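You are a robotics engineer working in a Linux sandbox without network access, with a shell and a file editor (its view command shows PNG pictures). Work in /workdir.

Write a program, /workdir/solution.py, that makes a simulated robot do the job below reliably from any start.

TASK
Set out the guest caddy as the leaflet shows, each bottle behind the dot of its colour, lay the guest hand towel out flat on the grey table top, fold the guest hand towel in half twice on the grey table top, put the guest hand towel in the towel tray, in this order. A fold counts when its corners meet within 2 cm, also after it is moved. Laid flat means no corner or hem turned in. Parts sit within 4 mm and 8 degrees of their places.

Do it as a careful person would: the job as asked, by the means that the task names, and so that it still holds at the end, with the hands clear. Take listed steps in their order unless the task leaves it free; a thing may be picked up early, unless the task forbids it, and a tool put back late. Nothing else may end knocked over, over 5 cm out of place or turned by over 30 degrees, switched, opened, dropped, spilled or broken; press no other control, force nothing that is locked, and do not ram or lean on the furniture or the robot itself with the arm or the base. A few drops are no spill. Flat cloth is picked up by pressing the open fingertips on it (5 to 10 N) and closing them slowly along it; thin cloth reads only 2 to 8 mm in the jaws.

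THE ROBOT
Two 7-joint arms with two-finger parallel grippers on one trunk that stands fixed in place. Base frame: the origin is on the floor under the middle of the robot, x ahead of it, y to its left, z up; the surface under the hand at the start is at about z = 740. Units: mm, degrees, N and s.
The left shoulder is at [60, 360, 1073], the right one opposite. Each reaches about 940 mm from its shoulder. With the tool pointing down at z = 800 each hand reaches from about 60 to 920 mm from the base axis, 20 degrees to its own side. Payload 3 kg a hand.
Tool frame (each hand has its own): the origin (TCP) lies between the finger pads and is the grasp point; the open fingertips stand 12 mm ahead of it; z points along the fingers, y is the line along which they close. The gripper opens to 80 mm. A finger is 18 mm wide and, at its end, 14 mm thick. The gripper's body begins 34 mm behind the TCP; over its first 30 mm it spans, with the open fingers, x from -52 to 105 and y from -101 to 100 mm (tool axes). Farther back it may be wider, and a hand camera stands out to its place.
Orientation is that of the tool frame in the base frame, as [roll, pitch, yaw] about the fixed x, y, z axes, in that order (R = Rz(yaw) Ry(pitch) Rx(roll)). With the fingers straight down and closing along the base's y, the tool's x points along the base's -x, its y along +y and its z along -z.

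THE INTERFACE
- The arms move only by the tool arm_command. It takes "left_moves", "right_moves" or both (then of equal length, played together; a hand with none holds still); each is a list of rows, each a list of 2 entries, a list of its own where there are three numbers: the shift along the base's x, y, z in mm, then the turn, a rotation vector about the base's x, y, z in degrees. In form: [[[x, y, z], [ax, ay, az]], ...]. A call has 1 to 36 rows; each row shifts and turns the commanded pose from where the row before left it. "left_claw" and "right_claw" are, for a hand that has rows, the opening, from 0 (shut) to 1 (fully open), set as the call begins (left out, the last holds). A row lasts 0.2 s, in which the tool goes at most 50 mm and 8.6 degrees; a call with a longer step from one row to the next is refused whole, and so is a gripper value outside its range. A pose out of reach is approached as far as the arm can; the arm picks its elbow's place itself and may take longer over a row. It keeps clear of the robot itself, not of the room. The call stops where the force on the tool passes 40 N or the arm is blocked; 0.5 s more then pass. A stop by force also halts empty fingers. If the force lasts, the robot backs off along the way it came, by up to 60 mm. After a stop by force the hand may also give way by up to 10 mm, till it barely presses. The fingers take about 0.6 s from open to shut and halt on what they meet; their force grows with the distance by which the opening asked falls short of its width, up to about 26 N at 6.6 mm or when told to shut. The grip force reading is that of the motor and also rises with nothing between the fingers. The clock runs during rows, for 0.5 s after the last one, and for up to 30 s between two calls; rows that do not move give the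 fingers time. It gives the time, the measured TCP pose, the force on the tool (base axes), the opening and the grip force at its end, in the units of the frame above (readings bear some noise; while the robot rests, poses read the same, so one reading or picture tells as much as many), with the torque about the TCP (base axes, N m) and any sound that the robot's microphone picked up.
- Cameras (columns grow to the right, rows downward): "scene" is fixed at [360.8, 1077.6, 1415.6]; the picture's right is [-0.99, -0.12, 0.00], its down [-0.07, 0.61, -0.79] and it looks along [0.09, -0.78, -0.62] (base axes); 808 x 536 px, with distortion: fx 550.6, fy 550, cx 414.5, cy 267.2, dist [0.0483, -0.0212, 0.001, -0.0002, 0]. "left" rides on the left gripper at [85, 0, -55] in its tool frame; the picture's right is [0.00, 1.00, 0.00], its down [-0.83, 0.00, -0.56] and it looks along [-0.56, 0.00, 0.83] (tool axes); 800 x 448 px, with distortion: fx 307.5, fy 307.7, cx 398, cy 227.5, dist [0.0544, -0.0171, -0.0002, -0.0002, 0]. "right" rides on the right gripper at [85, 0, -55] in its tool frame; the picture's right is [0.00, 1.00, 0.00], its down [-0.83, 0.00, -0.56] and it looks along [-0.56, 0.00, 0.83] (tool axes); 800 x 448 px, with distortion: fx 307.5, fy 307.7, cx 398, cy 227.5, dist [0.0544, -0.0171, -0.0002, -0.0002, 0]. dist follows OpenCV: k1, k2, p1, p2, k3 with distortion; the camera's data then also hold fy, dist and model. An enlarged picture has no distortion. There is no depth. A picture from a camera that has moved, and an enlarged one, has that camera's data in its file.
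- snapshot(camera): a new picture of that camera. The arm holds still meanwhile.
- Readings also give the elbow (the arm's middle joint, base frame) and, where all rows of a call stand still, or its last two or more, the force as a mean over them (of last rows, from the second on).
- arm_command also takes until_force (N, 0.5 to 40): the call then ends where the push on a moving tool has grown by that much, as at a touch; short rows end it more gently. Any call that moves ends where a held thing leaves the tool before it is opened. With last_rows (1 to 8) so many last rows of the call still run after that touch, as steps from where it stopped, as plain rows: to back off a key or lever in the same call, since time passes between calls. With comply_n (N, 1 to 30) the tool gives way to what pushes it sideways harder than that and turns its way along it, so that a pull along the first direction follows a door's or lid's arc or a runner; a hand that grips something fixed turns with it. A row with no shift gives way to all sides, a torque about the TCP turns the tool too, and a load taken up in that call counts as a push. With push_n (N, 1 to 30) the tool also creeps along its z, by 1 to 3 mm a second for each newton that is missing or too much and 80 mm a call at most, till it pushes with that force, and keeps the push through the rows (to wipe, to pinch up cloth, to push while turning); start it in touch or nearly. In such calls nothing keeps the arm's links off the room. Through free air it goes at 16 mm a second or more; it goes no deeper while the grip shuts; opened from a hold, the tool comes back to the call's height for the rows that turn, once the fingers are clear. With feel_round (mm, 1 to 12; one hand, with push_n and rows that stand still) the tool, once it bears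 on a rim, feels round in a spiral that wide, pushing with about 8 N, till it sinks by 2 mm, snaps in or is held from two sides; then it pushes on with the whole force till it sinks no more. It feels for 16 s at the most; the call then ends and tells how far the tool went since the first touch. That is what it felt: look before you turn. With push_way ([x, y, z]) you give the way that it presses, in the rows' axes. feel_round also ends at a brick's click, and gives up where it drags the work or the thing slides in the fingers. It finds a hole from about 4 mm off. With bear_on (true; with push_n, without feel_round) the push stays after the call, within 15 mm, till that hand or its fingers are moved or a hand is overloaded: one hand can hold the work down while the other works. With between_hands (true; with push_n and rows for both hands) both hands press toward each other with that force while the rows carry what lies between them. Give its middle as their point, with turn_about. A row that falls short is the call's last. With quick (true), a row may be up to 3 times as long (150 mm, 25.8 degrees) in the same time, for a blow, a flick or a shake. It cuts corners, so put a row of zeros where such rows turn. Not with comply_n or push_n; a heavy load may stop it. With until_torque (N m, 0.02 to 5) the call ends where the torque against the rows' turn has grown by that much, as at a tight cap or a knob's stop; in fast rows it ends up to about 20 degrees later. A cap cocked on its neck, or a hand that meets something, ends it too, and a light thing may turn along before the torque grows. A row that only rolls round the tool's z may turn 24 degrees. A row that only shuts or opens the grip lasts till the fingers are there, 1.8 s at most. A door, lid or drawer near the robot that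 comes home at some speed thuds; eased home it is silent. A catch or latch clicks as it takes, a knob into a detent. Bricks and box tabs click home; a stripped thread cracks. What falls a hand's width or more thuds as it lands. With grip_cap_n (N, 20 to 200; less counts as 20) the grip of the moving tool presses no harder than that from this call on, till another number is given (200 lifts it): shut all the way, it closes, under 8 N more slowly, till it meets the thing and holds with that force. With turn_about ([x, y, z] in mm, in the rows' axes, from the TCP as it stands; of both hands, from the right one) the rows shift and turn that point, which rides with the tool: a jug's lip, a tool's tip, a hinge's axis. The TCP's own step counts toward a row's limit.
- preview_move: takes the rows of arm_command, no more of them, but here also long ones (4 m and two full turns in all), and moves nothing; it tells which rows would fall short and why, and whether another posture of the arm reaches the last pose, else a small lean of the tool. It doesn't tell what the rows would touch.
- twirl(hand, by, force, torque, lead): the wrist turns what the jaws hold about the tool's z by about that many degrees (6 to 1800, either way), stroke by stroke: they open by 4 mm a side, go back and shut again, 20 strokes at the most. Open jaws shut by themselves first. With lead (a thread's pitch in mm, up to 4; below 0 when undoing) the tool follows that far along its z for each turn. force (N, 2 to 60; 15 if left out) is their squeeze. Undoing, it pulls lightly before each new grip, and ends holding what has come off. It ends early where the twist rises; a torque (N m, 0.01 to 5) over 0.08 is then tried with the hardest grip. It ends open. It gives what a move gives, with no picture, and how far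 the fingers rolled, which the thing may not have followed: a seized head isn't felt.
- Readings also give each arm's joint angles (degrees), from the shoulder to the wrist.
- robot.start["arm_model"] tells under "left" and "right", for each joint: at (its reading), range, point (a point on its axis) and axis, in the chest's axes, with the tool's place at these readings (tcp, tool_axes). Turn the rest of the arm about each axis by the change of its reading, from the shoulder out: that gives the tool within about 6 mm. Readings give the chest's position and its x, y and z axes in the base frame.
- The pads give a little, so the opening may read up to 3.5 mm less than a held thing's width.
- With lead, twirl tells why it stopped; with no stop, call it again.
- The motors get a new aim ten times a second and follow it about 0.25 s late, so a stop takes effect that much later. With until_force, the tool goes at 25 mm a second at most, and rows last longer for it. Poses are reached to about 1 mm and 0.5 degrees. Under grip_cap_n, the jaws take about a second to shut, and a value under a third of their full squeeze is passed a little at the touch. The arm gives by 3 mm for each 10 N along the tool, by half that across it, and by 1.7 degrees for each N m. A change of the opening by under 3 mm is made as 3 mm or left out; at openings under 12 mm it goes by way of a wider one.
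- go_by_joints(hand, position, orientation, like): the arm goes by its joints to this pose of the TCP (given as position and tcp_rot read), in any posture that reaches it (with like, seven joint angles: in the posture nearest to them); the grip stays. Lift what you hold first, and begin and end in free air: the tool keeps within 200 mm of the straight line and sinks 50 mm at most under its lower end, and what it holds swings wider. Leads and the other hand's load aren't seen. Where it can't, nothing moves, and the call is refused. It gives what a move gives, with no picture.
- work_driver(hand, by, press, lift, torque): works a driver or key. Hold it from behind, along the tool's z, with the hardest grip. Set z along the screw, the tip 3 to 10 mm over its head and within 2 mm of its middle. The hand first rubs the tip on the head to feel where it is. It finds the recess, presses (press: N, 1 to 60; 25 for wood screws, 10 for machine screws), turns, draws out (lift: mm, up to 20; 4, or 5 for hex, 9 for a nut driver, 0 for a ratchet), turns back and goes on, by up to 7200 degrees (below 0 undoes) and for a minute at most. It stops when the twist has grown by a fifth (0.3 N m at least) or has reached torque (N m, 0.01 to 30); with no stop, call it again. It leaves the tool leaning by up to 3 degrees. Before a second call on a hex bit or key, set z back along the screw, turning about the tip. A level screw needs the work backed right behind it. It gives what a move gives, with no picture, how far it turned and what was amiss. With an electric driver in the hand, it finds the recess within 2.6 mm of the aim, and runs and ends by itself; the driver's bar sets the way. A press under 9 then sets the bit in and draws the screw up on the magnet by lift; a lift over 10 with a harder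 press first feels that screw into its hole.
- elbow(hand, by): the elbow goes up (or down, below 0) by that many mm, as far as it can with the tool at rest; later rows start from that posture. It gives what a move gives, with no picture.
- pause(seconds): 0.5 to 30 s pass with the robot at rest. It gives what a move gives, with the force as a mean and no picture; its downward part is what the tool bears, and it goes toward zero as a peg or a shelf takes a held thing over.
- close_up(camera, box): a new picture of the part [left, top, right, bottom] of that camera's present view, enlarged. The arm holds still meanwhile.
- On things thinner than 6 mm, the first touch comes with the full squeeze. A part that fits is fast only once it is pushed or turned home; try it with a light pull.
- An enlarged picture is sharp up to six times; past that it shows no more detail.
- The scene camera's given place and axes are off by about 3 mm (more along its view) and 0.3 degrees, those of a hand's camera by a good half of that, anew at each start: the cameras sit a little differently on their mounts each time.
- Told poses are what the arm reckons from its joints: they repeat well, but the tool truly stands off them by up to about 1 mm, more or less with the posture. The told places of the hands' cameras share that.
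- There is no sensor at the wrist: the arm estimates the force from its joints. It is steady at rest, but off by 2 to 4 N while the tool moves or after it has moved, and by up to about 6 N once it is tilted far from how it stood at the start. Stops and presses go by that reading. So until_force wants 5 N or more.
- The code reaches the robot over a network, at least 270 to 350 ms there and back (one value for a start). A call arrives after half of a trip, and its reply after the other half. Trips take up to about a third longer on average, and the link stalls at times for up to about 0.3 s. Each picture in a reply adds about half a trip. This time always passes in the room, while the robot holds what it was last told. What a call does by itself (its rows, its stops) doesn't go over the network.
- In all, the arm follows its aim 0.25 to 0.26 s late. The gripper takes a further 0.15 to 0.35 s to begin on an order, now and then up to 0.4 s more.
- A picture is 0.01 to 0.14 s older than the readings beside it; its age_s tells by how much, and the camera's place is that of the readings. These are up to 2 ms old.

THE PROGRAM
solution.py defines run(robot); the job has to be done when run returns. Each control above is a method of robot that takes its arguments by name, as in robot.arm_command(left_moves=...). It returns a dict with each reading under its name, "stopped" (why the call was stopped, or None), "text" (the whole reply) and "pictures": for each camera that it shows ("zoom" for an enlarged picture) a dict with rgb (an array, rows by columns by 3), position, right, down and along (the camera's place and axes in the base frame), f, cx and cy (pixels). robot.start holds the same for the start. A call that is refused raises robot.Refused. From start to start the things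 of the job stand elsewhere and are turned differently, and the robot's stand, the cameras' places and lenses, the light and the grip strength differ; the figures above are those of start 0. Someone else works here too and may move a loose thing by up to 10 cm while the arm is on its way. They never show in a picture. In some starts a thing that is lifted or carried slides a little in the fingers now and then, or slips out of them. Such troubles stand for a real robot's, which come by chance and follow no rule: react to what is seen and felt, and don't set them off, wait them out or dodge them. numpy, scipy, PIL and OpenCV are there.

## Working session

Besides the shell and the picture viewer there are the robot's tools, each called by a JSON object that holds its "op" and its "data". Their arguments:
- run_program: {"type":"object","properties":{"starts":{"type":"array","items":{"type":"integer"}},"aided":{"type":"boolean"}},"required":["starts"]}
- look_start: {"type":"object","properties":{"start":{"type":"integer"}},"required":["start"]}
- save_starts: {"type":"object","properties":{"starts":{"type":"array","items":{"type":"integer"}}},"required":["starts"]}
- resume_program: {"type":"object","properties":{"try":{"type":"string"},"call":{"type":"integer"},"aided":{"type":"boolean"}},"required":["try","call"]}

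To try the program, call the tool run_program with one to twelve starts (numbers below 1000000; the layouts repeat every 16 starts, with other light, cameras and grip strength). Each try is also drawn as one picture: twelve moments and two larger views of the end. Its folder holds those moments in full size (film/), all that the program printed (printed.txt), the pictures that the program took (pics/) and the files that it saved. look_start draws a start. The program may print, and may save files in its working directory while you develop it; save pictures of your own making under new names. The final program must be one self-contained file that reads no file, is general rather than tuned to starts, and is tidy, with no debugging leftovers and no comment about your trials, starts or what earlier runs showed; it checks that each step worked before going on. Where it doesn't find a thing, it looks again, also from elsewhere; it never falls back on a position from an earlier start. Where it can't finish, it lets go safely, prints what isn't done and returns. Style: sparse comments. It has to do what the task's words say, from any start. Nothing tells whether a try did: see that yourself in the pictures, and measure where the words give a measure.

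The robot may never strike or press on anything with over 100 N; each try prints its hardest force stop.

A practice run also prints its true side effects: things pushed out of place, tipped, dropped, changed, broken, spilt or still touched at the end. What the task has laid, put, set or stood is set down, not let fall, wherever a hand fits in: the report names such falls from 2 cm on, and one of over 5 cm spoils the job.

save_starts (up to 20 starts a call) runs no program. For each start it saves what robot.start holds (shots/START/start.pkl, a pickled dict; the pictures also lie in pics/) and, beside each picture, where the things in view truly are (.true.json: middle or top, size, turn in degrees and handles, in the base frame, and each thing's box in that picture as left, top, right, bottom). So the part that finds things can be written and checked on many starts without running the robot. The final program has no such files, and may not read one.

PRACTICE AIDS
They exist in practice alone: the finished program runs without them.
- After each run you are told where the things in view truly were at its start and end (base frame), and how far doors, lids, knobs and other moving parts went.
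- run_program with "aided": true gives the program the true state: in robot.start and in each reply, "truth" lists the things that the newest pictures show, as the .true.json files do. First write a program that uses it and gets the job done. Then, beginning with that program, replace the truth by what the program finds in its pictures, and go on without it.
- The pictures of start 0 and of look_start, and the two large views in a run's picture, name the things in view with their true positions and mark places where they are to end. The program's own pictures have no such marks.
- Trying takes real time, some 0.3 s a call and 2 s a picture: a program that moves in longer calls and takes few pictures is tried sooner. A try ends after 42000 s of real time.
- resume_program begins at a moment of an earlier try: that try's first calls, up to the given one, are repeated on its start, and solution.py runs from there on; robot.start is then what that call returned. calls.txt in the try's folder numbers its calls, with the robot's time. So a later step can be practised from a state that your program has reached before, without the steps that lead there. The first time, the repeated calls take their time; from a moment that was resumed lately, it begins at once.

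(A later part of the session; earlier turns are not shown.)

```bash
cd /workdir; wc -l src/*.py; cat src/e_caddy.py
```

```text
   321 src/a_base.py
   316 src/b_sight.py
   202 src/c_things.py
   145 src/d_bench.py
   450 src/e_caddy.py
   137 src/f_outline.py
   789 src/g_towel.py
    29 src/h_main.py
  2389 total
# ---------------------------------------------------------------- the caddy

Plan = namedtuple("Plan", "cost hand pick place start goal")
HOVER, CARRY = 70.0, 125.0
NUDGES = [(0, 0), (0, 0), (0, 1), (0, -1), (1, 0.4), (-1, -0.4), (1, -0.8), (-1, 0.8)]
OUTLOOKS = [(-100, 0), (-60, -190), (-60, 190), (-220, 0), (-60, 450)]


class Caddy:
    def __init__(self, bench):
        self.bench, self.arms, self.eyes, self.parts = bench, bench.arms, bench.eyes, bench.parts
        self.brush, self.dish, self.soap = self.parts[4:]

    def read_dots(self, view):
        hues = view.hue[view.index(view.pixels(carry(self.bench.caddy, DOTS)))]
        order = min(itertools.permutations(range(3)),
                    key=lambda order: sum(abs(wrap(hues[i] - COLOURS[c][0])) for i, c in zip(order, BOTTLE_COLOURS)))
        for part, i in zip(self.parts, order):
            part.seat = vec(BOTTLE_HOLE_X, DOTS[i][1], CADDY_FLOOR)

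    def seat(self, part):
        return self.bench.caddy @ rigid(np.eye(3), part.seat)

    # ---- seeing

    def taller(self, part):
        top = part.block(part.frame).top
        return [body for p in self.parts if p.frame is not None and p.block(p.frame).top > top + 12 for body in p.bodies()]

    def in_the_open(self, part, frame):
        """True if nothing but the table is known to be there for it to rest on."""
        return all(block.beside(carry(frame, part.outline())[:, :2]).min() > 5 for block in self.obstacles(part))

    def leeway(self, part, frame):
        return part.freedoms(frame, 8) if self.in_the_open(part, frame) else part.leeway(frame)

    def refit(self, part, view, close=False):
        view = view.without(self.taller(part))
        frame, score = fit(part.shape, part.frame, [view], part.freedoms(part.frame, 8), part.middle())
        if close and part.strayed and score < 0.5:
            guesses = [frame] + [frame @ rigid(turn(y=180), (0, 0, part.height))] * (part.round and not stands(frame))
            frame, score = max((fit(part.shape, guess, [view], self.leeway(part, guess), part.middle()) for guess in guesses),
                               key=lambda found: found[1])
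        good = score > 0.38 and (part.shape.matches(view, frame) > 0.5 or close and score > 0.45)
        part.frame, part.strayed = frame if good else None, part.strayed or not good
        return good

    def likely_spots(self):
        middle = self.bench.caddy[:2, 3]
        spots = lattice(((self.bench.edge or 150) - 30, middle[0] + 130), (middle[1] - 350, middle[1] + 620), step=4)
        if self.bench.leaflet is None:
            return spots
        local = carry(np.linalg.inv(self.bench.leaflet), at_height(spots, TABLE))
        return spots[(local[:, 0] < 0) | (np.abs(local[:, 1]) > 260)]

    def detect(self, part, view):
        """Finds a part that is still as it was laid ready."""
        z, rotations = part.rests[-1 if part is self.brush else 0]
        found = search(part.shape, [view], self.likely_spots(), z, rotations, part.freedoms(rotations[0], 8)[:3])
        part.frame = next((frame for score, colour, frame in found if score > 0.45 and colour > 0.6), None)

    def recover(self, part, views):
        """Finds a part that may have fallen onto anything; that takes two views."""
        spots, best = self.likely_spots(), (0.3, None)
        colours = [probes[0][0] for probes in (part.shape.probes, part.shape.fallen)]
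        shown = np.any([views[0].shows(colour, at_height(spots, TABLE + 30)) for colour in colours], 0)
        spots = spots[cKDTree(spots[shown]).query(spots, distance_upper_bound=part.height + 30)[0] < math.inf]
        for lift, (z, rotations) in itertools.product((0, 10, 30), part.rests):
            for *_, frame in search(part.shape, views, spots, z + lift, rotations, on_table(6, 5), 0.6, 2):
                floating = self.in_the_open(part, frame) and carry(frame, part.outline())[:, 2].min() > TABLE + 4
                for about, roll in itertools.product((0, 180), (0, -100, 100)) if part is self.brush else [(0, 0)]:
                    rolled = frame @ rigid(turn(y=about) @ turn(z=roll), (0, 0, part.height * about / 180))
                    middle = carry(rolled, (0, 0, part.height / 2))
                    rolled, score = fit(part.shape, rolled, views, self.leeway(part, rolled), middle)
                    rating = score - 0.2 * floating
                    if score > 0.45 and rating > best[0] and min(part.shape.matches(view, rolled) for view in views) > 0.35:
                        best = rating, rolled
            if best[0] > 0.66 and self.in_the_open(part, best[1]):
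                break
        part.frame = best[1]
        if part.frame is not None:
            part.frame[2, 3] += max(0, TABLE - carry(part.frame, part.outline())[:, 2].min())

    def note_rest(self):
        frame = self.brush.frame
        if frame is not None and not stands(frame) and abs(frame[2, 3] - 757) < 3 and frame[2, 1] > 0.8:
            self.bench.rest = [Block(carry(frame, (0, 0, z)), TABLE + top, (half, 16), heading(frame[:, 2]))
                               for z, top, half in ((60, 6, 40), (27, 18, 7), (93, 18, 7))]

    def survey(self, wanted, view=None):
        """Brings the places of the loose parts up to date; looks from more places for the wanted one."""
        views = []
        for shift in OUTLOOKS:
            views.append(view or self.bench.look_at(self.bench.caddy[:2, 3] + shift))
            view, loose = None, [part for part in self.parts if not part.home]
            if len(views) == 1:
                self.bench.spot_caddy(views[0])
                self.bench.spot_cloth(views[0])
                for part in loose:
                    if part.frame is not None:
                        self.refit(part, views[0])
            for part in [part for part in loose if part.frame is None]:
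                if not part.strayed:
                    self.detect(part, views[-1])
                for earlier in views[:-1]:
                    if part.frame is None and (part is wanted or part.strayed and len(views) == 2):
                        self.recover(part, [earlier, views[-1]])
            if wanted.frame is not None and (len(views) > 1 or all(part.frame is not None for part in loose)):
                break
        self.note_rest()

    def is_home(self, part, view):
        self.bench.spot_caddy(view, part.bodies(self.seat(part)))
        seat = self.seat(part) @ upright((0, 0), -2 * (part is self.soap))
        freedoms, within = part.freedoms(seat, 4) + [slide((0, 0, 1), 2)], 4
        if part is self.dish:
            freedoms, within = on_table(3) + [slide((0, 0, 1), 3), pivot((1, 0, 0), 5), pivot((0, 1, 0), 8)], 6.5
        frame, score = fit(part.shape, seat, [view], freedoms, carry(seat, (0, 0, 8)))
        error = frame[:3, 3] - seat[:3, 3]
        part.home = score > 0.3 and norm(error[:2]) < within and abs(error[2]) < 5.5 and norm(frame[:2, 2]) < 0.06
        part.frame = seat if part.home else None
        return part.home

    def see_brush_in_hole(self, view):
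        """It may lean there."""
        seat = self.seat(self.brush)
        about = carry(seat, (0, 0, 13))
        frame, _ = fit(BRUSH, seat, [view], [pivot(axis, 7) for axis in np.eye(3)[:2]], about)
        frame, score = fit_brush(view, frame, about)
        return frame if score > 0.15 else None

    def still_home(self, part, view):
        frame, score = fit(part.shape, part.frame, [view.without(self.taller(part))], part.freedoms(part.frame, 4))
        return score > 0.2 and part.shape.matches(view, frame) > 0.25 and norm((frame - part.frame)[:2, 3]) < 7

    def look_over(self):
        """Notes the parts that no view shows in their places any more."""
        doubted = [part for part in self.parts if part.home and part is not self.brush
                   and not (part is self.dish and self.soap.home)]
        for shift in OUTLOOKS[:4]:
            if doubted:
                view = self.bench.look_at(self.bench.caddy[:2, 3] + shift, 400)
                self.bench.spot_caddy(view)
                doubted = [part for part in doubted if not self.still_home(part, view)]
        for part in doubted:
            part.frame, part.home, part.strayed = None, False, True
        if self.brush.home:
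            self.right_brush(1.35)

    # ---- planning

    def holds(self, hand, part, frame, grip, gap, blocks):
        """(cost, pose, frame) for each way to hold the part there with this grip."""
        found = []
        for angle in part.turns:
            turned = frame @ upright((0, 0), 0, angle)
            pose = pose_of(hand, turned @ grip)
            cost = strain(hand, pose) + strain(hand, moved(pose, z=HOVER)) + 0.05 * norm(pose[4:])
            if cost < math.inf and norm(pose[4:]) < 88:
                cost += crowding(pose, gap, blocks, [part.block(frame)])
                found.append((cost, pose, turned))
        return [hold for hold in found if hold[0] < math.inf]

    def options(self, part, start, goals, blocks):
        found = []
        for hand, (extra, grip) in itertools.product(HANDS, part.grips):
            picks = self.holds(hand, part, start, grip, part.spread, blocks)
            if not picks:
                continue
            places = [hold for goal in goals for hold in self.holds(hand, part, goal, grip, part.width + 9, blocks)]
            yaw = self.arms.pose(hand)[3]
            plans = [Plan(extra + first + second + 0.03 * abs(pick[3] - place[3]) + 0.02 * abs(pick[3] - yaw)
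                          + 30 * (hand == "left"), hand, pick, place, start, goal)
                     for first, pick, _ in picks for second, place, goal in places]
            found += sorted(plans, key=lambda plan: plan.cost)[:3]
        return sorted(found, key=lambda plan: plan.cost)

    def checked(self, plans):
        for plan in plans[:24]:
            hand, hover = plan.hand, moved(plan.pick, z=HOVER)
            self.bench.park(OTHER[hand])
            path = self.arms.route(hand, self.arms.pose(hand), hover, self.bench.headroom()) + [plan.pick]
            path += self.arms.route(hand, plan.pick, plan.place, max(plan.pick[2], plan.place[2]) + HOVER)
            if self.arms.can_follow({hand: path}):
                return plan
        return None

    def free_frames(self, part, seats, blocks):
        """Frames on the open table from which the part can be put into the caddy."""
        middle, edge = self.bench.caddy[:2, 3], self.bench.edge or 390
        spots = lattice((edge + 80, middle[0] + 60), (middle[1] - 260, middle[1] + 360), step=30)
        room = np.min([block.beside(spots) for block in blocks], 0)
        ease = np.minimum(room, 75) - 0.3 * np.abs(norm(spots - SHOULDER["right"][:2], axis=1) - 520).clip(130)
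        frames, chosen = [], []
        for spot in spots[np.argsort(-ease)]:
            if len(chosen) < 6 and all(norm(spot - other) > 55 for other in chosen):
                chosen.append(spot)
                if part is self.brush:
                    frames += [self.squared(part, rigid(lying(a), vec(spot - 84 * way(a), TABLE + 5.7)), part.frame)
                               for a in range(0, 360, 30)]
                else:
                    frames += [upright(spot, TABLE, a) for a in range(0, 180, 180 if part.round else 45)]
        rated = []
        for frame in frames:
            points = carry(frame, part.outline())
            clear = min(*(points[:, :2].min(0) - (edge + 40, middle[1] - 300)), *(block.distance(points) for block in blocks))
            tried = any(norm((frame - old)[:3, 3]) < 45 and frame[:3, 2] @ old[:3, 2] > 0.9 for old in part.dead_ends)
            plans = self.options(part, frame, seats, blocks) if clear > 10 and not tried else []
            rated += [(plans[0].cost - min(clear, 25), frame, plans[:2])] if plans else []
        return list(itertools.islice((frame for _, frame, plans in sorted(rated, key=cost_of)[:20] if self.checked(plans)), 8))

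    def squared(self, part, frame, like):
        """The jaws roll a lying brush onto its back or its side, whichever is nearer."""
        if part is not self.brush or stands(frame):
            return frame
        return frame @ upright((0, 0), 0, 90 * np.clip(round(roll_of(like) / 90), -1, 1) - roll_of(frame))

    def seats(self, part):
        """Sets of goals, the better first: the brush can still be turned once it stands in its hole."""
        turned = [self.seat(part) @ upright((0, 0), 0, yaw) for yaw in range(0, 360, 90)]
        if part is not self.brush:
            return [turned[:1]]
        return [turned] if abs(part.frame[2, 0]) > 0.7 else [turned[:1], turned]

    def obstacles(self, part):
        return self.bench.blocks(part) + [Heap(self.bench.cloth, TABLE + 20, 9)]

    def plan(self, part):
        """A plan, and whether it ends in the caddy or on a better spot of the table."""
        start, blocks = self.squared(part, part.frame, part.frame), self.obstacles(part)
        for seats in self.seats(part):
            if plan := self.checked(self.options(part, start, seats, blocks)):
                return plan, True
            part.dead_ends.append(start)
            if plan := self.checked(self.options(part, start, self.free_frames(part, seats, blocks), blocks)):
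                return plan, False
        return None, False

    def carrying_height(self, part, hand, goal, held):
        """As low as leaves room under the part and round the hand all the way."""
        start, blocks = self.arms.pose(hand), self.obstacles(part)
        for height in max(start[2], goal[2] + part.rim + 22) + np.arange(0, CARRY, 20):
            path = [pose for pose in self.arms.route(hand, moved(start, z=height - start[2]), goal, height)
                    if pose[2] >= height]
            path = np.vstack([np.linspace(a, b, 10) for a, b in zip([moved(start, z=height - start[2])] + path, path)])
            points = np.vstack([carry(frame_of(pose) @ held, part.outline()) for pose in path]) - (0, 0, 14)
            if (min(block.distance(points) for block in blocks) > 6
                    and all(crowding(pose, part.width, blocks) < 10 for pose in path)):
                break
        return height

    # ---- handling

    def grasp(self, part, hand, pose):
        arms = self.arms
        arms.move(hand, moved(pose, z=45), moved(pose, z=45), moved(pose, z=45), gap=part.spread)
        arms.move(hand, pose, step=8, until_force=10)
        if arms.pose(hand)[2] < pose[2] + 3:
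            arms.settle(hand, pose)
            arms.hold([hand], gap=0, grip_cap_n=20)
            if self.holding(part, hand):
                return True
        self.let_go(hand)
        return False

    def pick(self, part, plan):
        self.arms.travel(plan.hand, moved(plan.pick, z=HOVER), self.bench.headroom(), gap=80)
        if not self.refit(part, self.eyes.look(plan.hand), close=True):
            return False
        if part.frame[:3, 2] @ plan.start[:3, 2] < 0:
            return False
        shift = self.squared(part, part.frame, plan.start) @ np.linalg.inv(plan.start)
        part.frame, part.strayed = None, True
        return self.grasp(part, plan.hand, pose_of(plan.hand, shift @ frame_of(plan.pick)))

    def holding(self, part, hand):
        return max(0.5 * part.width, part.width - 12) < self.arms.gap(hand) < part.width + 7

    def let_go(self, hand):
        self.arms.hold([hand], gap=max(self.arms.gap(hand), 0) + 9)
        pose = self.arms.pose(hand)
        if norm(pose[4:]) > 45:
            pose[:3] -= 32 * axes(pose)[:, 2]
        self.arms.move(hand, pose, moved(pose, z=85 - 0.5 * norm(pose[4:])), step=25)
        self.arms.hold([hand], gap=80)

    def gauge(self, part, hand, held, view):
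        """The part's frame in the tool's, as this picture shows it; None if it doesn't."""
        tool = self.arms.frame(hand)
        x, y, z = tool[:3, :3].T
        best = 0.22, None
        for slip, swing in ((0, 4), (0, 20), (12, 12), (22, 12))[:2 + 2 * (part.height > 50)]:
            freedoms = [slide(x, 4), slide(z, 7 if slip else 4), pivot(y, swing), slide(y, 1.5)]
            freedoms += [pivot(x, min(swing + 2, 8))] * (part in (self.dish, self.soap))
            frame, score = fit(part.shape, upright((0, 0), -slip) @ tool @ held, [view], freedoms, tool[:3, 3])
            if score > best[0] + 0.08:
                best = score, np.linalg.inv(tool) @ frame
            if score > 0.55:
                break
        return best[1]

    def gauge_brush(self, hand, held):
        """The held brush is seen end-on by its own hand's camera, so the other one looks at it."""
        arms, other = self.arms, OTHER[hand]
        shown = vec(540, 170 * SIDE[hand], 1040, -180 * SIDE[hand], 60, 0)
        if not arms.travel(hand, shown, 1020, step=40) and not self.holding(self.brush, hand):
            return None
        middle = carry(arms.frame(hand) @ held, (0, 0, 90))
        arms.travel(other, looking(middle, 370, 90 * SIDE[hand], 64), 1080)
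        seen = self.gauge(self.brush, hand, held, self.eyes.look(other))
        self.bench.park(other)
        if seen is None:
            return None
        slip = carry(held @ np.linalg.inv(seen), np.zeros(3))
        return rigid(seen[:3, :3], seen[:3, 3] + seen[:3, :3] @ held[:3, :3].T @ slip * (norm(slip) < 4.5))

    def aim(self, part, hand, held):
        """Looks at the held part and the caddy under it; gives the part's frame in the tool's."""
        view = self.eyes.look(hand)
        if part is not self.brush:
            held = self.gauge(part, hand, held, view)
        if held is not None:
            tool = self.arms.frame(hand)
            hidden = part.bodies(tool @ held)
            if part is self.brush:
                frame, score = fit(CADDY, self.bench.caddy, [view.without(hidden + self.bench.bodies())],
                                   [slide(vec(unit(tool[:2, 1]), 0), 4)])
                self.bench.caddy = frame if score > 0.3 else self.bench.caddy
            else:
                self.bench.spot_caddy(view, hidden)
        return held

    def lower(self, hand, pose, force=6):
        """Gives the height above the pose at which the hand came to a stop."""
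        self.arms.move(hand, moved(pose, z=-2), step=4, until_force=force)
        return self.arms.pose(hand)[2] - pose[2]

    def stir(self, hand, pose, rim):
        """Sinks in small circles, so that the part finds the way in by itself."""
        self.arms.move(hand, *[moved(pose, 1.7 * way(60 * k), rim + 2 - k / 5) for k in range(30)], until_force=9)

    def insert(self, part, plan, held):
        arms, hand = self.arms, plan.hand
        place = np.linalg.inv(self.bench.caddy) @ plan.goal
        if part is self.brush and not stands(plan.start):
            held = self.gauge_brush(hand, held)
        for attempt, nudge in enumerate([(0, 0)] * 2 + NUDGES):
            if held is not None and 0 < attempt < 4 and self.holding(part, hand):
                held = self.aim(part, hand, held)
            if held is None or not self.holding(part, hand):
                return False
            pose = pose_of(hand, self.bench.caddy @ place @ np.linalg.inv(held))
            pose = moved(pose, vec(nudge) * (1.0 if part is self.dish else 2.8))
            above = moved(pose, z=part.rim + (25, 14, 7)[min(attempt, 2)])
            if norm((arms.pose(hand) - pose)[:2]) > 15:
                height = self.carrying_height(part, hand, pose, held)
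                if not arms.travel(hand, moved(pose, z=height - pose[2]), height, step=30) or attempt:
                    continue
            if attempt == 0:
                continue
            arms.move(hand, moved(above, z=max(arms.pose(hand)[2] - above[2], 0)), above, above, step=30)
            arms.settle(hand, above)
            if attempt > 1:
                if part is self.dish:
                    self.stir(hand, pose, part.rim)
                short = self.lower(hand, pose)
                if 3 < short < part.rim - 6 or short > part.rim + 4:
                    short = self.lower(hand, pose, 9)
                if short < {self.soap: 6, self.dish: 3.5}.get(part, 9):
                    return True
                arms.move(hand, above)
        return False

    def set_down(self, part, hand, pose, held):
        for _ in range(2):
            height = self.carrying_height(part, hand, moved(pose, z=20), held)
            if self.arms.travel(hand, moved(pose, z=35), height, step=30) or not self.holding(part, hand):
                break
        if self.holding(part, hand):
            self.lower(hand, pose, 8)

    def right_brush(self, lenience=1.0):
        """Looks at the brush in its hole from above, and sets it straight by its head where it needs that."""
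        arms, brush = self.arms, self.brush
        hand = HANDS[int(self.seat(brush)[1, 3] < 60)]
        for tries in range(6):
            brush.frame = self.seat(brush)
            hover = eased({hand: vec(carry(brush.frame, (0, 0, 226)), -90 * SIDE[hand], 0, 0)})[hand]
            self.bench.park(OTHER[hand])
            arms.travel(hand, hover, self.bench.headroom(), gap=80)
            view = self.eyes.look(hand)
            self.bench.spot_caddy(view)
            brush.frame, seat = self.see_brush_in_hole(view), self.seat(brush)
            brush.home, brush.strayed = brush.frame is not None, True
            if not brush.home:
                break
            off = max(norm(carry(brush.frame - seat, (0, 4, 84))[:2]) / 3.2, abs(heading(seat[:3, :3].T @ brush.frame[:3, 0])) / 7.5)
            if off < lenience + 0.05 * tries:
                break
            plan = tries < 5 and self.checked(self.options(brush, brush.frame, [seat], self.obstacles(brush)))
            if plan and arms.travel(plan.hand, moved(plan.pick, z=HOVER)) and self.grasp(brush, plan.hand, plan.pick):
                arms.move(plan.hand, moved(plan.pick, z=2), moved(plan.place, z=2), step=5)
                arms.settle(plan.hand, plan.place)
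                self.let_go(plan.hand)

    def put_in(self, part):
        plan, direct = self.plan(part)
        if not plan and part.spread > part.width + 10:
            part.spread = part.width + 10
            plan, direct = self.plan(part)
        if not plan or not self.pick(part, plan):
            return plan is not None
        arms, hand = self.arms, plan.hand
        taken, held = arms.pose(hand), np.linalg.inv(frame_of(plan.place)) @ plan.goal
        arms.move(hand, moved(taken, z=25), step=12)
        done = direct and self.insert(part, plan, held)
        if not done and self.holding(part, hand):
            self.set_down(part, hand, taken if direct else plan.place, held)
        self.let_go(hand)
        if done and part is self.brush:
            self.right_brush()
        elif done and not self.is_home(part, self.eyes.look(hand)) and part is not self.dish:
            self.is_home(part, self.bench.look_at(self.seat(part)[:2, 3] - (30, 0), 340))
        return True

    def under_cloth(self):
        """True if the towel may lie on a missing part, or in the way to it."""
        cloth = Heap(self.bench.cloth, TABLE + 20, 9)
        return any(part.frame is None or cloth.beside(part.middle()[:2]) < 130 for part in self.parts if not part.home)

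    def missing(self):
        return [part.name for part in self.parts if not part.home]

    def set_out(self, view=None):
        """Goes through the parts as long as that gets further; gives the names of those that aren't in place."""
        for _ in range(4):
            before = self.missing()
            for part in self.parts:
                for _ in range(8):
                    if part.home or part is self.soap and not self.dish.home:
                        break
                    self.survey(part, view)
                    view = None
                    if part.frame is None or not self.put_in(part):
                        break
            if before and not self.missing():
                self.look_over()
            if self.missing() in (before, []):
                break
        return self.missing()
```

```bash
cd /workdir; cat src/c_things.py src/d_bench.py
```

```text
# ---------------------------------------------------------------- the things

# In the caddy's frame, x leads away from the robot and z starts at the table.
CADDY_FLOOR, CADDY_PLATE = 8.0, 34.4
DOTS = [vec(8.7, y, CADDY_PLATE) for y in (10, 54, 98)]
BOTTLE_COLOURS = ("green", "yellow", "pink")
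BOTTLE_HOLE_X = 36.5
BEAKER_HOLE, BRUSH_HOLE, DISH_SEAT = vec(30.4, -46), vec(36.6, -102), vec(-36.2, 66.1)


def level(x, y, z, step):
    return lattice(x, y, (z, z), step=step)


def rectangle(x, y, z):
    return sides(*[(x[i], y[k], z) for i, k in ((0, 0), (0, 1), (1, 1), (1, 0), (0, 0))])


CADDY = Shape(
    lines=rectangle((-3.2, 66.7), (-124.7, 124.7), CADDY_PLATE)
    + sides((-30, -124.7, 8), (-67, -124.7, 8), (-67, 20, 8)) + sides((-67, 124.7, 8), (-30, 124.7, 8))
    + rectangle((-66.3, -62), (30.5, 101.7), 14) + rectangle((-55.7, -16.7), (18.7, 23.2), 14)
    + rectangle((-55.7, -16.7), (109, 113.4), 14)
    + [ring(15.9, CADDY_PLATE, middle=(BOTTLE_HOLE_X, dot[1])) for dot in DOTS]
    + [ring(5.4, CADDY_PLATE, middle=dot[:2]) for dot in DOTS]
    + [ring(26.9, CADDY_PLATE, middle=BEAKER_HOLE), ring(7, CADDY_PLATE, middle=BRUSH_HOLE)],
    bands=sides((-67, 124.7, 0), (-67, -124.7, 0)) + sides((-3.2, 120, CADDY_PLATE - 8), (-3.2, -120, CADDY_PLATE - 8)),
    probes=[("wood", np.vstack([level((2, 62), (-120, 120), 34, 30), level((-62, -40), (-120, 120), 8, 30)]),
             np.vstack([level((-76, -76), (-120, 120), 0, 30), level((74, 74), (-120, 120), 34, 30),
                        level((-60, 60), (-136, -136), 20, 20), level((-60, 60), (136, 136), 20, 20)]))])

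# The leaflet's frame lies at the middle of its front edge; its face leans back.
LEAFLET_LEAN = 0.545
LEAFLET_MARGIN = np.array([(z * LEAFLET_LEAN, y, z) for z, y in lattice((4, 12), (-205, 205), step=10)])
LEAFLET_ROUND = np.vstack([level((-10, -10), (-205, 205), 0, 10), level((0, 6), (216, 250), 0, 6),
                           level((0, 6), (-250, -216), 0, 6)])
LEAFLET = Shape(lines=sides((60, -210, 110), (0, -210, 1), (0, 210, 1), (60, 210, 110)),
                probes=[("white", LEAFLET_MARGIN, LEAFLET_ROUND), ("table", LEAFLET_ROUND, LEAFLET_MARGIN)])

TABLE_EDGE = Shape(lines=sides((0, -220, 0), (0, 220, 0)),
                   probes=[("table", level((8, 30), (-220, 220), 0, 22), level((-30, -8), (-220, 220), 0, 22))])

TRAY = Shape(bodies=[np.vstack([ring(14, z, (131, 96)) for z in (0, 35)])],
             probes=[("wood", np.vstack([level((-120, 120), (-84, 84), 10, 45), ring(10, 30, (128, 93), count=16)]),
                      np.array([(x, y, 17) for x, y in lattice((-168, 168), (-133, 133), step=34)
                                if abs(x) > 160 or abs(y) > 125]))])


def spine(*heights):
    return np.array([(0, 0, z) for z in heights], float)


def flanks(radius, length):
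    """Points round a lying thing."""
    return np.vstack([lattice((x, x), (0, 0), (8, length - 8), step=20) for x in (-radius - 7, radius + 7)]
                     + [spine(-12, length + 12)])


def bottle_shape(colour):
    top = np.vstack([ring(8.5, 92, count=10), ring(3, 92, count=4), ring(8, 70, count=6)])
    return Shape([np.vstack([ring(13.5, 0), ring(15.05, 2), ring(15.05, 66.5), ring(11.5, 75)]),
                  np.vstack([ring(11.5, 75), ring(11.5, 90.3), ring(10.7, 91.3)])],
                 bands=[ring(15.05, 19), ring(15.05, 64)], probes=[(colour, top, ring(27, 84, count=12))],
                 fallen=[(colour, spine(5, 9, 13, 69, 73, 77, 81, 85, 88) + (0, 5, 0),
                          np.vstack([flanks(15, 92), spine(26, 32, 40, 48, 56) + (0, 15, 0)]))])


BEAKER = Shape([np.vstack([ring(25.2, 0), ring(26.2, 83.7)])], lines=[ring(23.05, 83.7)], bands=[ring(26.2, 83.7)],
               probes=[("ridge", ring(24.6, 84, count=24), ring(17, 84, count=12))],
               fallen=[("pale", lattice((-10, 10), (24, 24), (8, 76), step=10), flanks(28, 84))])
BRUSH = Shape([np.vstack([ring(3.5, 0, count=12), ring(5.75, 3, count=12), ring(5.75, 104, count=12),
                          ring(3.3, 137, count=12)]),
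               box((-5.3, 5.3), (-0.6, 1.1), (137, 166.5)), box((-4.4, 4.4), (2, 13.7), (143, 166))],
              lines=sides((-4.4, 13.7, 143), (4.4, 13.7, 143), (4.4, 13.7, 166), (-4.4, 13.7, 166), (-4.4, 13.7, 143)),
              probes=[("purple", lattice((0, 0), (0, 0), (4, 130), step=8),
                       np.array([(x, 0, z) for z in range(10, 170, 25) for x in (-14, 14)] + [(0, 0, -10), (0, 12, 154)]))])
BRUSH_HEAD = np.vstack([box((-5.8, 5.8), (-0.9, 1.1), (137, 167.7)), box((-4.8, 4.8), (-1.9, 2.1), (137, 168.2))])
DISH = Shape([np.vstack([ring(9.5, 13, (16, 32.8)), ring(9.5, 0, (14.6, 32.6))])], lines=[ring(4, 14.4, (17.2, 34.3))],
             probes=[("teal", level((-20, 20), (-36, 36), 12, 12), ring(6, 8, (30, 47), count=8))])
SOAP = Shape([np.vstack([ring(0.3 + 6.5 * math.cos(a), 11 + side * (4.5 + 6.5 * math.sin(a)), (11.3, 26.2))
                         for a in (0, 0.5, 1, 1.57) for side in (1, -1)])],
             probes=[("cream", level((-12, 12), (-27, 27), 22, 9),
                      np.array([(x, y, 12) for x, y in lattice((-30, 30), (-45, 45), step=15)
                                if abs(x) > 29 or abs(y) > 44]))])


def fit_brush(view, frame, about):
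    """Leans and turns an upright brush till its purple and its white lie where the picture has them.
    Gives the frame and a score from -1 to 1."""
    ends = view.pixels(carry(frame, spine(0, 170)))
    low, high = np.int32(ends.min(0) - 60).clip(0, 400), np.int32(ends.max(0) + 60).clip(40)
    white = (view.saturation < 0.2) & (view.bright > 0.7)
    merits = [cv2.resize(np.float32(merit * view.open)[low[1]:high[1], low[0]:high[0]], None, fx=2, fy=2)
              for merit in (2.0 * view.mask("purple") - 1, 1.3 * white - 1)]
    layers = [(BRUSH.bodies[0], 1), (BRUSH_HEAD, 1), (BRUSH.bodies[2], 2)]

    def placed(angles):
        lean = turn(*angles[:2])
        return rigid(lean, about - lean @ about) @ frame @ upright((0, 0), 0, angles[2])

    def misfit(angles):
        brush, canvas = placed(angles), np.zeros(merits[0].shape, np.uint8)
        for body, colour in layers[::1 if (view.eye - brush[:3, 3]) @ brush[:3, 1] > 2 else -1]:
            pixels = 2 * (view.pixels(carry(brush, body)) - low) + 0.5
            cv2.fillConvexPoly(canvas, cv2.convexHull(np.int32(16 * pixels)), colour, shift=4)
        return -merits[0][canvas == 1].sum() - merits[1][canvas == 2].sum(), np.count_nonzero(canvas)

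    simplex = np.vstack([np.zeros(3), np.diag([2, 2, 20])])
    best = min((minimize(lambda angles: misfit(angles)[0], np.zeros(3), method="Nelder-Mead",
                         options={"initial_simplex": simplex + (0, 0, yaw), "maxfev": 70}) for yaw in range(0, 360, 45)),
               key=lambda result: result.fun)
    return placed(best.x), -best.fun / (misfit(best.x)[1] + 1)


def lying(yaw):
    """A thing's z axis along the table toward yaw, with its y axis up."""
    return turn(z=yaw + 90) @ turn(x=90)


def from_above(tips, pitch):
    """A grip with the lowest edge of the fingertips at this point of the thing."""
    rotation = turn(y=pitch) @ DOWNWARD
    return rigid(rotation, vec(tips) + (0, 0, 9 * abs(rotation[2, 0])) - FINGERTIP * rotation[:, 2])


def along_brush(where, tilt, side, low, roll=0):
    """A grip from the side of the bristles, or so far round; a low one leaves room for the table under the brush."""
    rotation = turn(x=tilt - 90) @ turn(z=side) @ DOWNWARD
    reach = FINGERTIP * abs(rotation[1, 2]) + 9 * abs(rotation[1, 0])
    across = 6 * np.sign(roll) * (where > 140)
    return upright((0, 0), 0, roll) @ rigid(rotation, (across, reach - 4.7 if low else 1, where))


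def end_on(height, pitch, yaw=0, back=0.0):
    rotation = turn(z=yaw) @ turn(y=pitch) @ DOWNWARD
    return rigid(rotation, vec(0, 0, height) - back * rotation[:, 2])


class Part:
    """A loose part. Grips are (cost, the tool's frame in the part's); turns about z leave it looking the same.
    Rests are the (height, rotations) in which it may be found. It goes to its seat, over a rim that much higher."""

    def __init__(self, name, shape, size, width, spread, grips, turns, rests, seat=None, rim=26.4):
        self.name, self.shape, self.width, self.spread, self.seat, self.rim = name, shape, width, spread, seat, rim
        self.half, self.radius, self.height = vec(size[:2]), size[2], size[3]
        self.grips, self.turns, self.rests, self.round = grips, turns, rests, len(turns) > 2
        self.frame, self.home, self.strayed, self.dead_ends = None, False, False, []

    def middle(self):
        return carry(self.frame, (0, 0, self.height / 2))

    def bodies(self, frame=None):
        return [carry(self.frame if frame is None else frame, body) for body in self.shape.bodies]

    def outline(self):
        return np.vstack([*self.shape.bodies, lattice((0, 0), (0, 0), (0, self.height))])

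    def block(self, frame):
        if stands(frame):
            return Block(frame[:3, 3], frame[2, 3] + self.height, self.half, heading(frame[:, 0]), self.radius)
        middle = carry(frame, (0, 0, self.height / 2))
        return Block(middle, middle[2] + self.radius, (self.height / 2 - self.radius, 0), heading(frame[:, 2]), self.radius)

    def freedoms(self, frame, span):
        if stands(frame):
            return on_table(span, 0 if self.round else 9)
        return on_table(span, 5) + [pivot(frame[:3, 2], 20)] * (not self.round)

    def leeway(self, frame):
        """The freedoms of a part that may rest on other things."""
        level = np.eye(3)[:2] if stands(frame) else [vec(left_of(unit(frame[:2, 2])), 0)]
        return self.freedoms(frame, 3) + [slide((0, 0, 1), 8)] + [pivot(axis, 12) for axis in level]


def round_part(name, shape, radius, height, grip_height, seat=None):
    grips = [(0.4 * abs(pitch), end_on(grip_height + abs(pitch) / 5, pitch)) for pitch in range(-48, 49, 12)]
    grips += [(30 + rise, end_on(grip_height - 6 + rise, pitch, back=3)) for pitch in (-76, -67, 67, 76) for rise in (0, 20)]
    rests = [(TABLE, [np.eye(3)]), (TABLE + radius, [lying(a) for a in range(0, 360, 10)])]
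    return Part(name, shape, (0, 0, radius, height), 2 * radius, 2 * radius + 22, grips, range(0, 360, 15), rests, seat)


def make_parts():
    """In the leaflet's order."""
    flat = [(TABLE, [turn(z=a) for a in range(0, 180, 12)])]
    pitches = (0, -10, 10, -20, 20, -30, 30)
    by_head = [(0.5 * abs(tilt - 15) + 8 * low, along_brush(151, tilt, 90, low, roll))
               for tilt in (0, 5, 10, 15, 20, 25) for low in (False, True) for roll in (0, -90, 90)]
    by_handle = [(60 + abs(tilt) / 2, along_brush(62, tilt, side, True, roll))
                 for tilt in (0, -15, 15, -30, 30) for side in (90, -90) for roll in (0, -90, 90)]
    by_top = [(0.4 * abs(pitch), end_on(156, pitch, side)) for pitch in (0, -15, 15, -30, 30) for side in (90, -90)]
    brush_rests = [(z, [lying(a) for a in range(0, 360, 5)]) for z in (TABLE + 5.7, 757)]
    return [round_part(colour + " bottle", bottle_shape(colour), 15, 92, 64) for colour in BOTTLE_COLOURS] + [
        round_part("beaker", BEAKER, 26, 85, 70, vec(BEAKER_HOLE, CADDY_FLOOR)),
        Part("toothbrush", BRUSH, (0, 0, 6, 168), 10.5, 30, by_head + by_handle + by_top, [0], brush_rests,
             vec(BRUSH_HOLE, CADDY_FLOOR)),
        Part("soap dish", DISH, (19, 36, 6, 16), 3.6, 20, [(0.8 * abs(p), from_above((0, 40.1, 8), p)) for p in pitches],
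             [0, 180], flat, vec(DISH_SEAT, CADDY_FLOOR), 6),
        Part("soap", SOAP, (14, 29, 4, 22), 66, 80,
             [(0.8 * abs(p) + 60 * rise, from_above((0, 0, 10 + 4.5 * rise), p)) for p in pitches for rise in (0, 1)],
             [0, 180], flat, vec(DISH_SEAT, CADDY_FLOOR + 7), 9)]


# ---------------------------------------------------------------- the table

PARKED = {hand: vec(330, 680 * SIDE[hand], 1080, 10 * SIDE[hand], 0, 0) for hand in HANDS}


def yaws(limit, step):
    return [turn(z=angle) for angle in range(-limit, limit + 1, step)]


class Bench:
    """What is known of the table and of the things on it."""

    def __init__(self, robot):
        self.arms = Arms(robot)
        self.eyes = Eyes(self.arms)
        self.parts = make_parts()
        self.caddy = self.leaflet = self.tray = self.edge = None
        self.rest = []
        self.cloth = np.zeros((0, 2))

    def headroom(self):
        """The height at which an empty hand passes over all parts."""
        return max([TABLE + 92] + [part.block(part.frame).top for part in self.parts if part.frame is not None]) + 60

    def park(self, hand):
        pose = self.arms.pose(hand)
        if norm((pose - PARKED[hand])[:3]) > 30:
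            aside = eased({hand: moved(pose, (0, 150 * SIDE[hand]))})[hand]
            if norm((pose - self.arms.pose(OTHER[hand]))[:2]) < 240 and not crowding(aside, 80, self.blocks()):
                self.arms.move(hand, aside)
            if self.arms.travel(hand, PARKED[hand], 980, gap=80) and abs(self.arms.now[hand + "_joint angles"][2]) > 18:
                self.arms.by_joints(hand, PARKED[hand])

    def clear_hands(self):
        """Sets down whatever is still held, and takes both hands away."""
        arms = self.arms
        for hand in HANDS:
            if 1.2 < arms.gap(hand) < 75 and arms.now[hand + "_grip_force"] > 8:
                pose = arms.pose(hand)
                arms.move(hand, moved(pose, z=TABLE + 22 - pose[2]), step=10, until_force=7)
                arms.hold([hand], 3, gap=arms.gap(hand) + 20)
        for hand in HANDS:
            self.park(hand)

    def look_at(self, xy, distance=450, hand=None):
        hand = hand or HANDS[int(xy[1] < 60)]
        poses = [looking(vec(xy, TABLE), distance, yaw, slant)
                 for slant in (4, 16, 30, -8, -20) for yaw in (0, azimuth(hand, xy))]
        self.park(OTHER[hand])
        self.arms.travel(hand, min(poses, key=lambda pose: strain(hand, pose)), 980, gap=80)
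        return self.eyes.look(hand)

    def bodies(self, but=None):
        return [body for part in self.parts if part is not but and part.frame is not None for body in part.bodies()]

    def spot_caddy(self, view, hidden=()):
        view, best = view.without(self.bodies() + list(hidden)), (0, 0, None)
        if self.caddy is not None:
            frame, score = fit(CADDY, self.caddy, [view], on_table(7, 2.5))
            best = score, 1, frame
        if best[0] < 0.46:
            spots = lattice((250, 850), (-900, 300), step=8)
            found = search(CADDY, [view], spots, TABLE, yaws(40, 5), on_table(10, 4), least=0.15)
            best = max([best] + [f for f in found if f[0] > max(0.4, best[0] + 0.1)], key=cost_of)
        if best[0] < 0.33:
            return False
        for part in self.parts:
            if part.home:
                part.frame = best[2] @ np.linalg.inv(self.caddy) @ part.frame
        self.caddy = best[2]
        return True

    def spot_leaflet(self, views):
        spots = self.caddy[:2, 3] + lattice((80, 260), (-240, 240), step=7)
        found = search(LEAFLET, views, spots, TABLE, yaws(16, 2), on_table(10, 2), least=0.15)
        if found and found[0][0] > 0.3:
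            self.leaflet = found[0][2]

    def spot_edge(self, view):
        y = view.eye[1]
        found = search(TABLE_EDGE, [view], lattice((120, self.caddy[0, 3] - 70), (y, y), step=4), TABLE, [np.eye(3)],
                       [slide((1, 0, 0), 6), pivot((0, 0, 1), 2)], least=0.55, tries=2)
        for score, colour, frame in found[:1]:
            floor = carry(frame, level((-25, -25), (-200, 200), 0, 100))
            if score > 0.4 and colour > 0.55 and view.eye[0] > frame[0, 3] - 70 and view.covers(floor):
                self.edge = frame[0, 3]
        return self.edge is not None

    def spot_tray(self, views):
        if self.tray is not None:
            frame, score = fit(TRAY, self.tray, views, on_table(7, 3))
            if score > 0.36 and sum(TRAY.matches(view, frame) for view in views) > 0.35:
                self.tray = frame
                return True
        spots = lattice((250, 850), (-150, 900), step=14)
        for score, _, frame in search(TRAY, views, spots, TABLE, yaws(90, 10), on_table(14, 6), 0.5, tries=5)[:1]:
            if score > 0.25 and (self.tray is None or max(TRAY.edges(view, frame)[3] for view in views) > 0.9):
                self.tray = frame
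                return True
        return False

    def find_tray(self):
        places = [] if self.tray is None else [self.tray[:2, 3]] * 2
        for place in places[:1] + [vec(560, y) for y in (400, 650, 150)] + places[1:]:
            if self.spot_tray([self.look_at(place, 480)]) and norm(self.tray[:2, 3] - place) < 200:
                return
        raise GiveUp("the towel tray isn't found")

    def spot_cloth(self, view):
        mask = cv2.morphologyEx(np.uint8(view.mask("purple")) & view.open, cv2.MORPH_OPEN, np.ones((15, 15)))
        points = view.onto(np.argwhere(mask[::4, ::4])[:, ::-1] * 4, TABLE + 12) if mask.any() else np.zeros((0, 2))
        self.cloth = np.unique((points / 20).round(), axis=0) * 20

    def get_bearings(self):
        views = itertools.chain(self.eyes.first.values(), (self.look_at(vec(520, y)) for y in (-300, -600, 0, 300)))
        if not any(self.spot_caddy(view) for view in views):
            raise GiveUp("the caddy isn't found")
        views = (self.look_at(self.caddy[:2, 3] - (back, -150)) for back in (220, 320, 420))
        if not any(self.spot_edge(view) for view in itertools.chain(self.eyes.first.values(), views)):
            raise GiveUp("the table's edge isn't found")
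        views = [*self.eyes.first.values(), self.look_at(self.caddy[:2, 3] - (100, 0))]
        self.spot_caddy(views[-1])
        self.spot_leaflet(views)
        self.spot_tray([self.eyes.first["left"], self.eyes.look("left")])
        return views[-1]

    def fixtures(self, hollow):
        """Blocks for the things that are to stay where they are; of a hollow tray, for its walls."""
        yaw = heading(self.caddy[:, 0])
        blocks = [Block(carry(self.caddy, (x, y, 0)), TABLE + top, half, yaw) for x, y, top, half in (
            (0, 0, CADDY_FLOOR, (67, 125)), (32, 0, CADDY_PLATE, (35, 125)), (*DISH_SEAT, 14, (30, 47)))]
        front = self.caddy @ upright((95, 0), 0) if self.leaflet is None else self.leaflet
        blocks += [Block(carry(front, (97 + 12 * k, 0, 0)), TABLE + min(265, 24 * (k + 1) / LEAFLET_LEAN),
                         (97 - 12 * k, 340 if self.leaflet is None else 210), heading(front[:, 0])) for k in range(6)]
        if self.tray is not None:
            pieces = ([(141 * side, 0, (0, 106), 3) for side in (1, -1)] + [(0, 106 * side, (141, 0), 3) for side in (1, -1)]
                      if hollow else [(0, 0, (131, 96), 14)])
            blocks += [Block(carry(self.tray, (x, y, 0)), TABLE + 35, half, heading(self.tray[:, 0]), radius)
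                       for x, y, half, radius in pieces]
        return blocks + self.rest

    def blocks(self, but=None, hollow=False):
        return self.fixtures(hollow) + [p.block(p.frame) for p in self.parts if p is not but and p.frame is not None]
```

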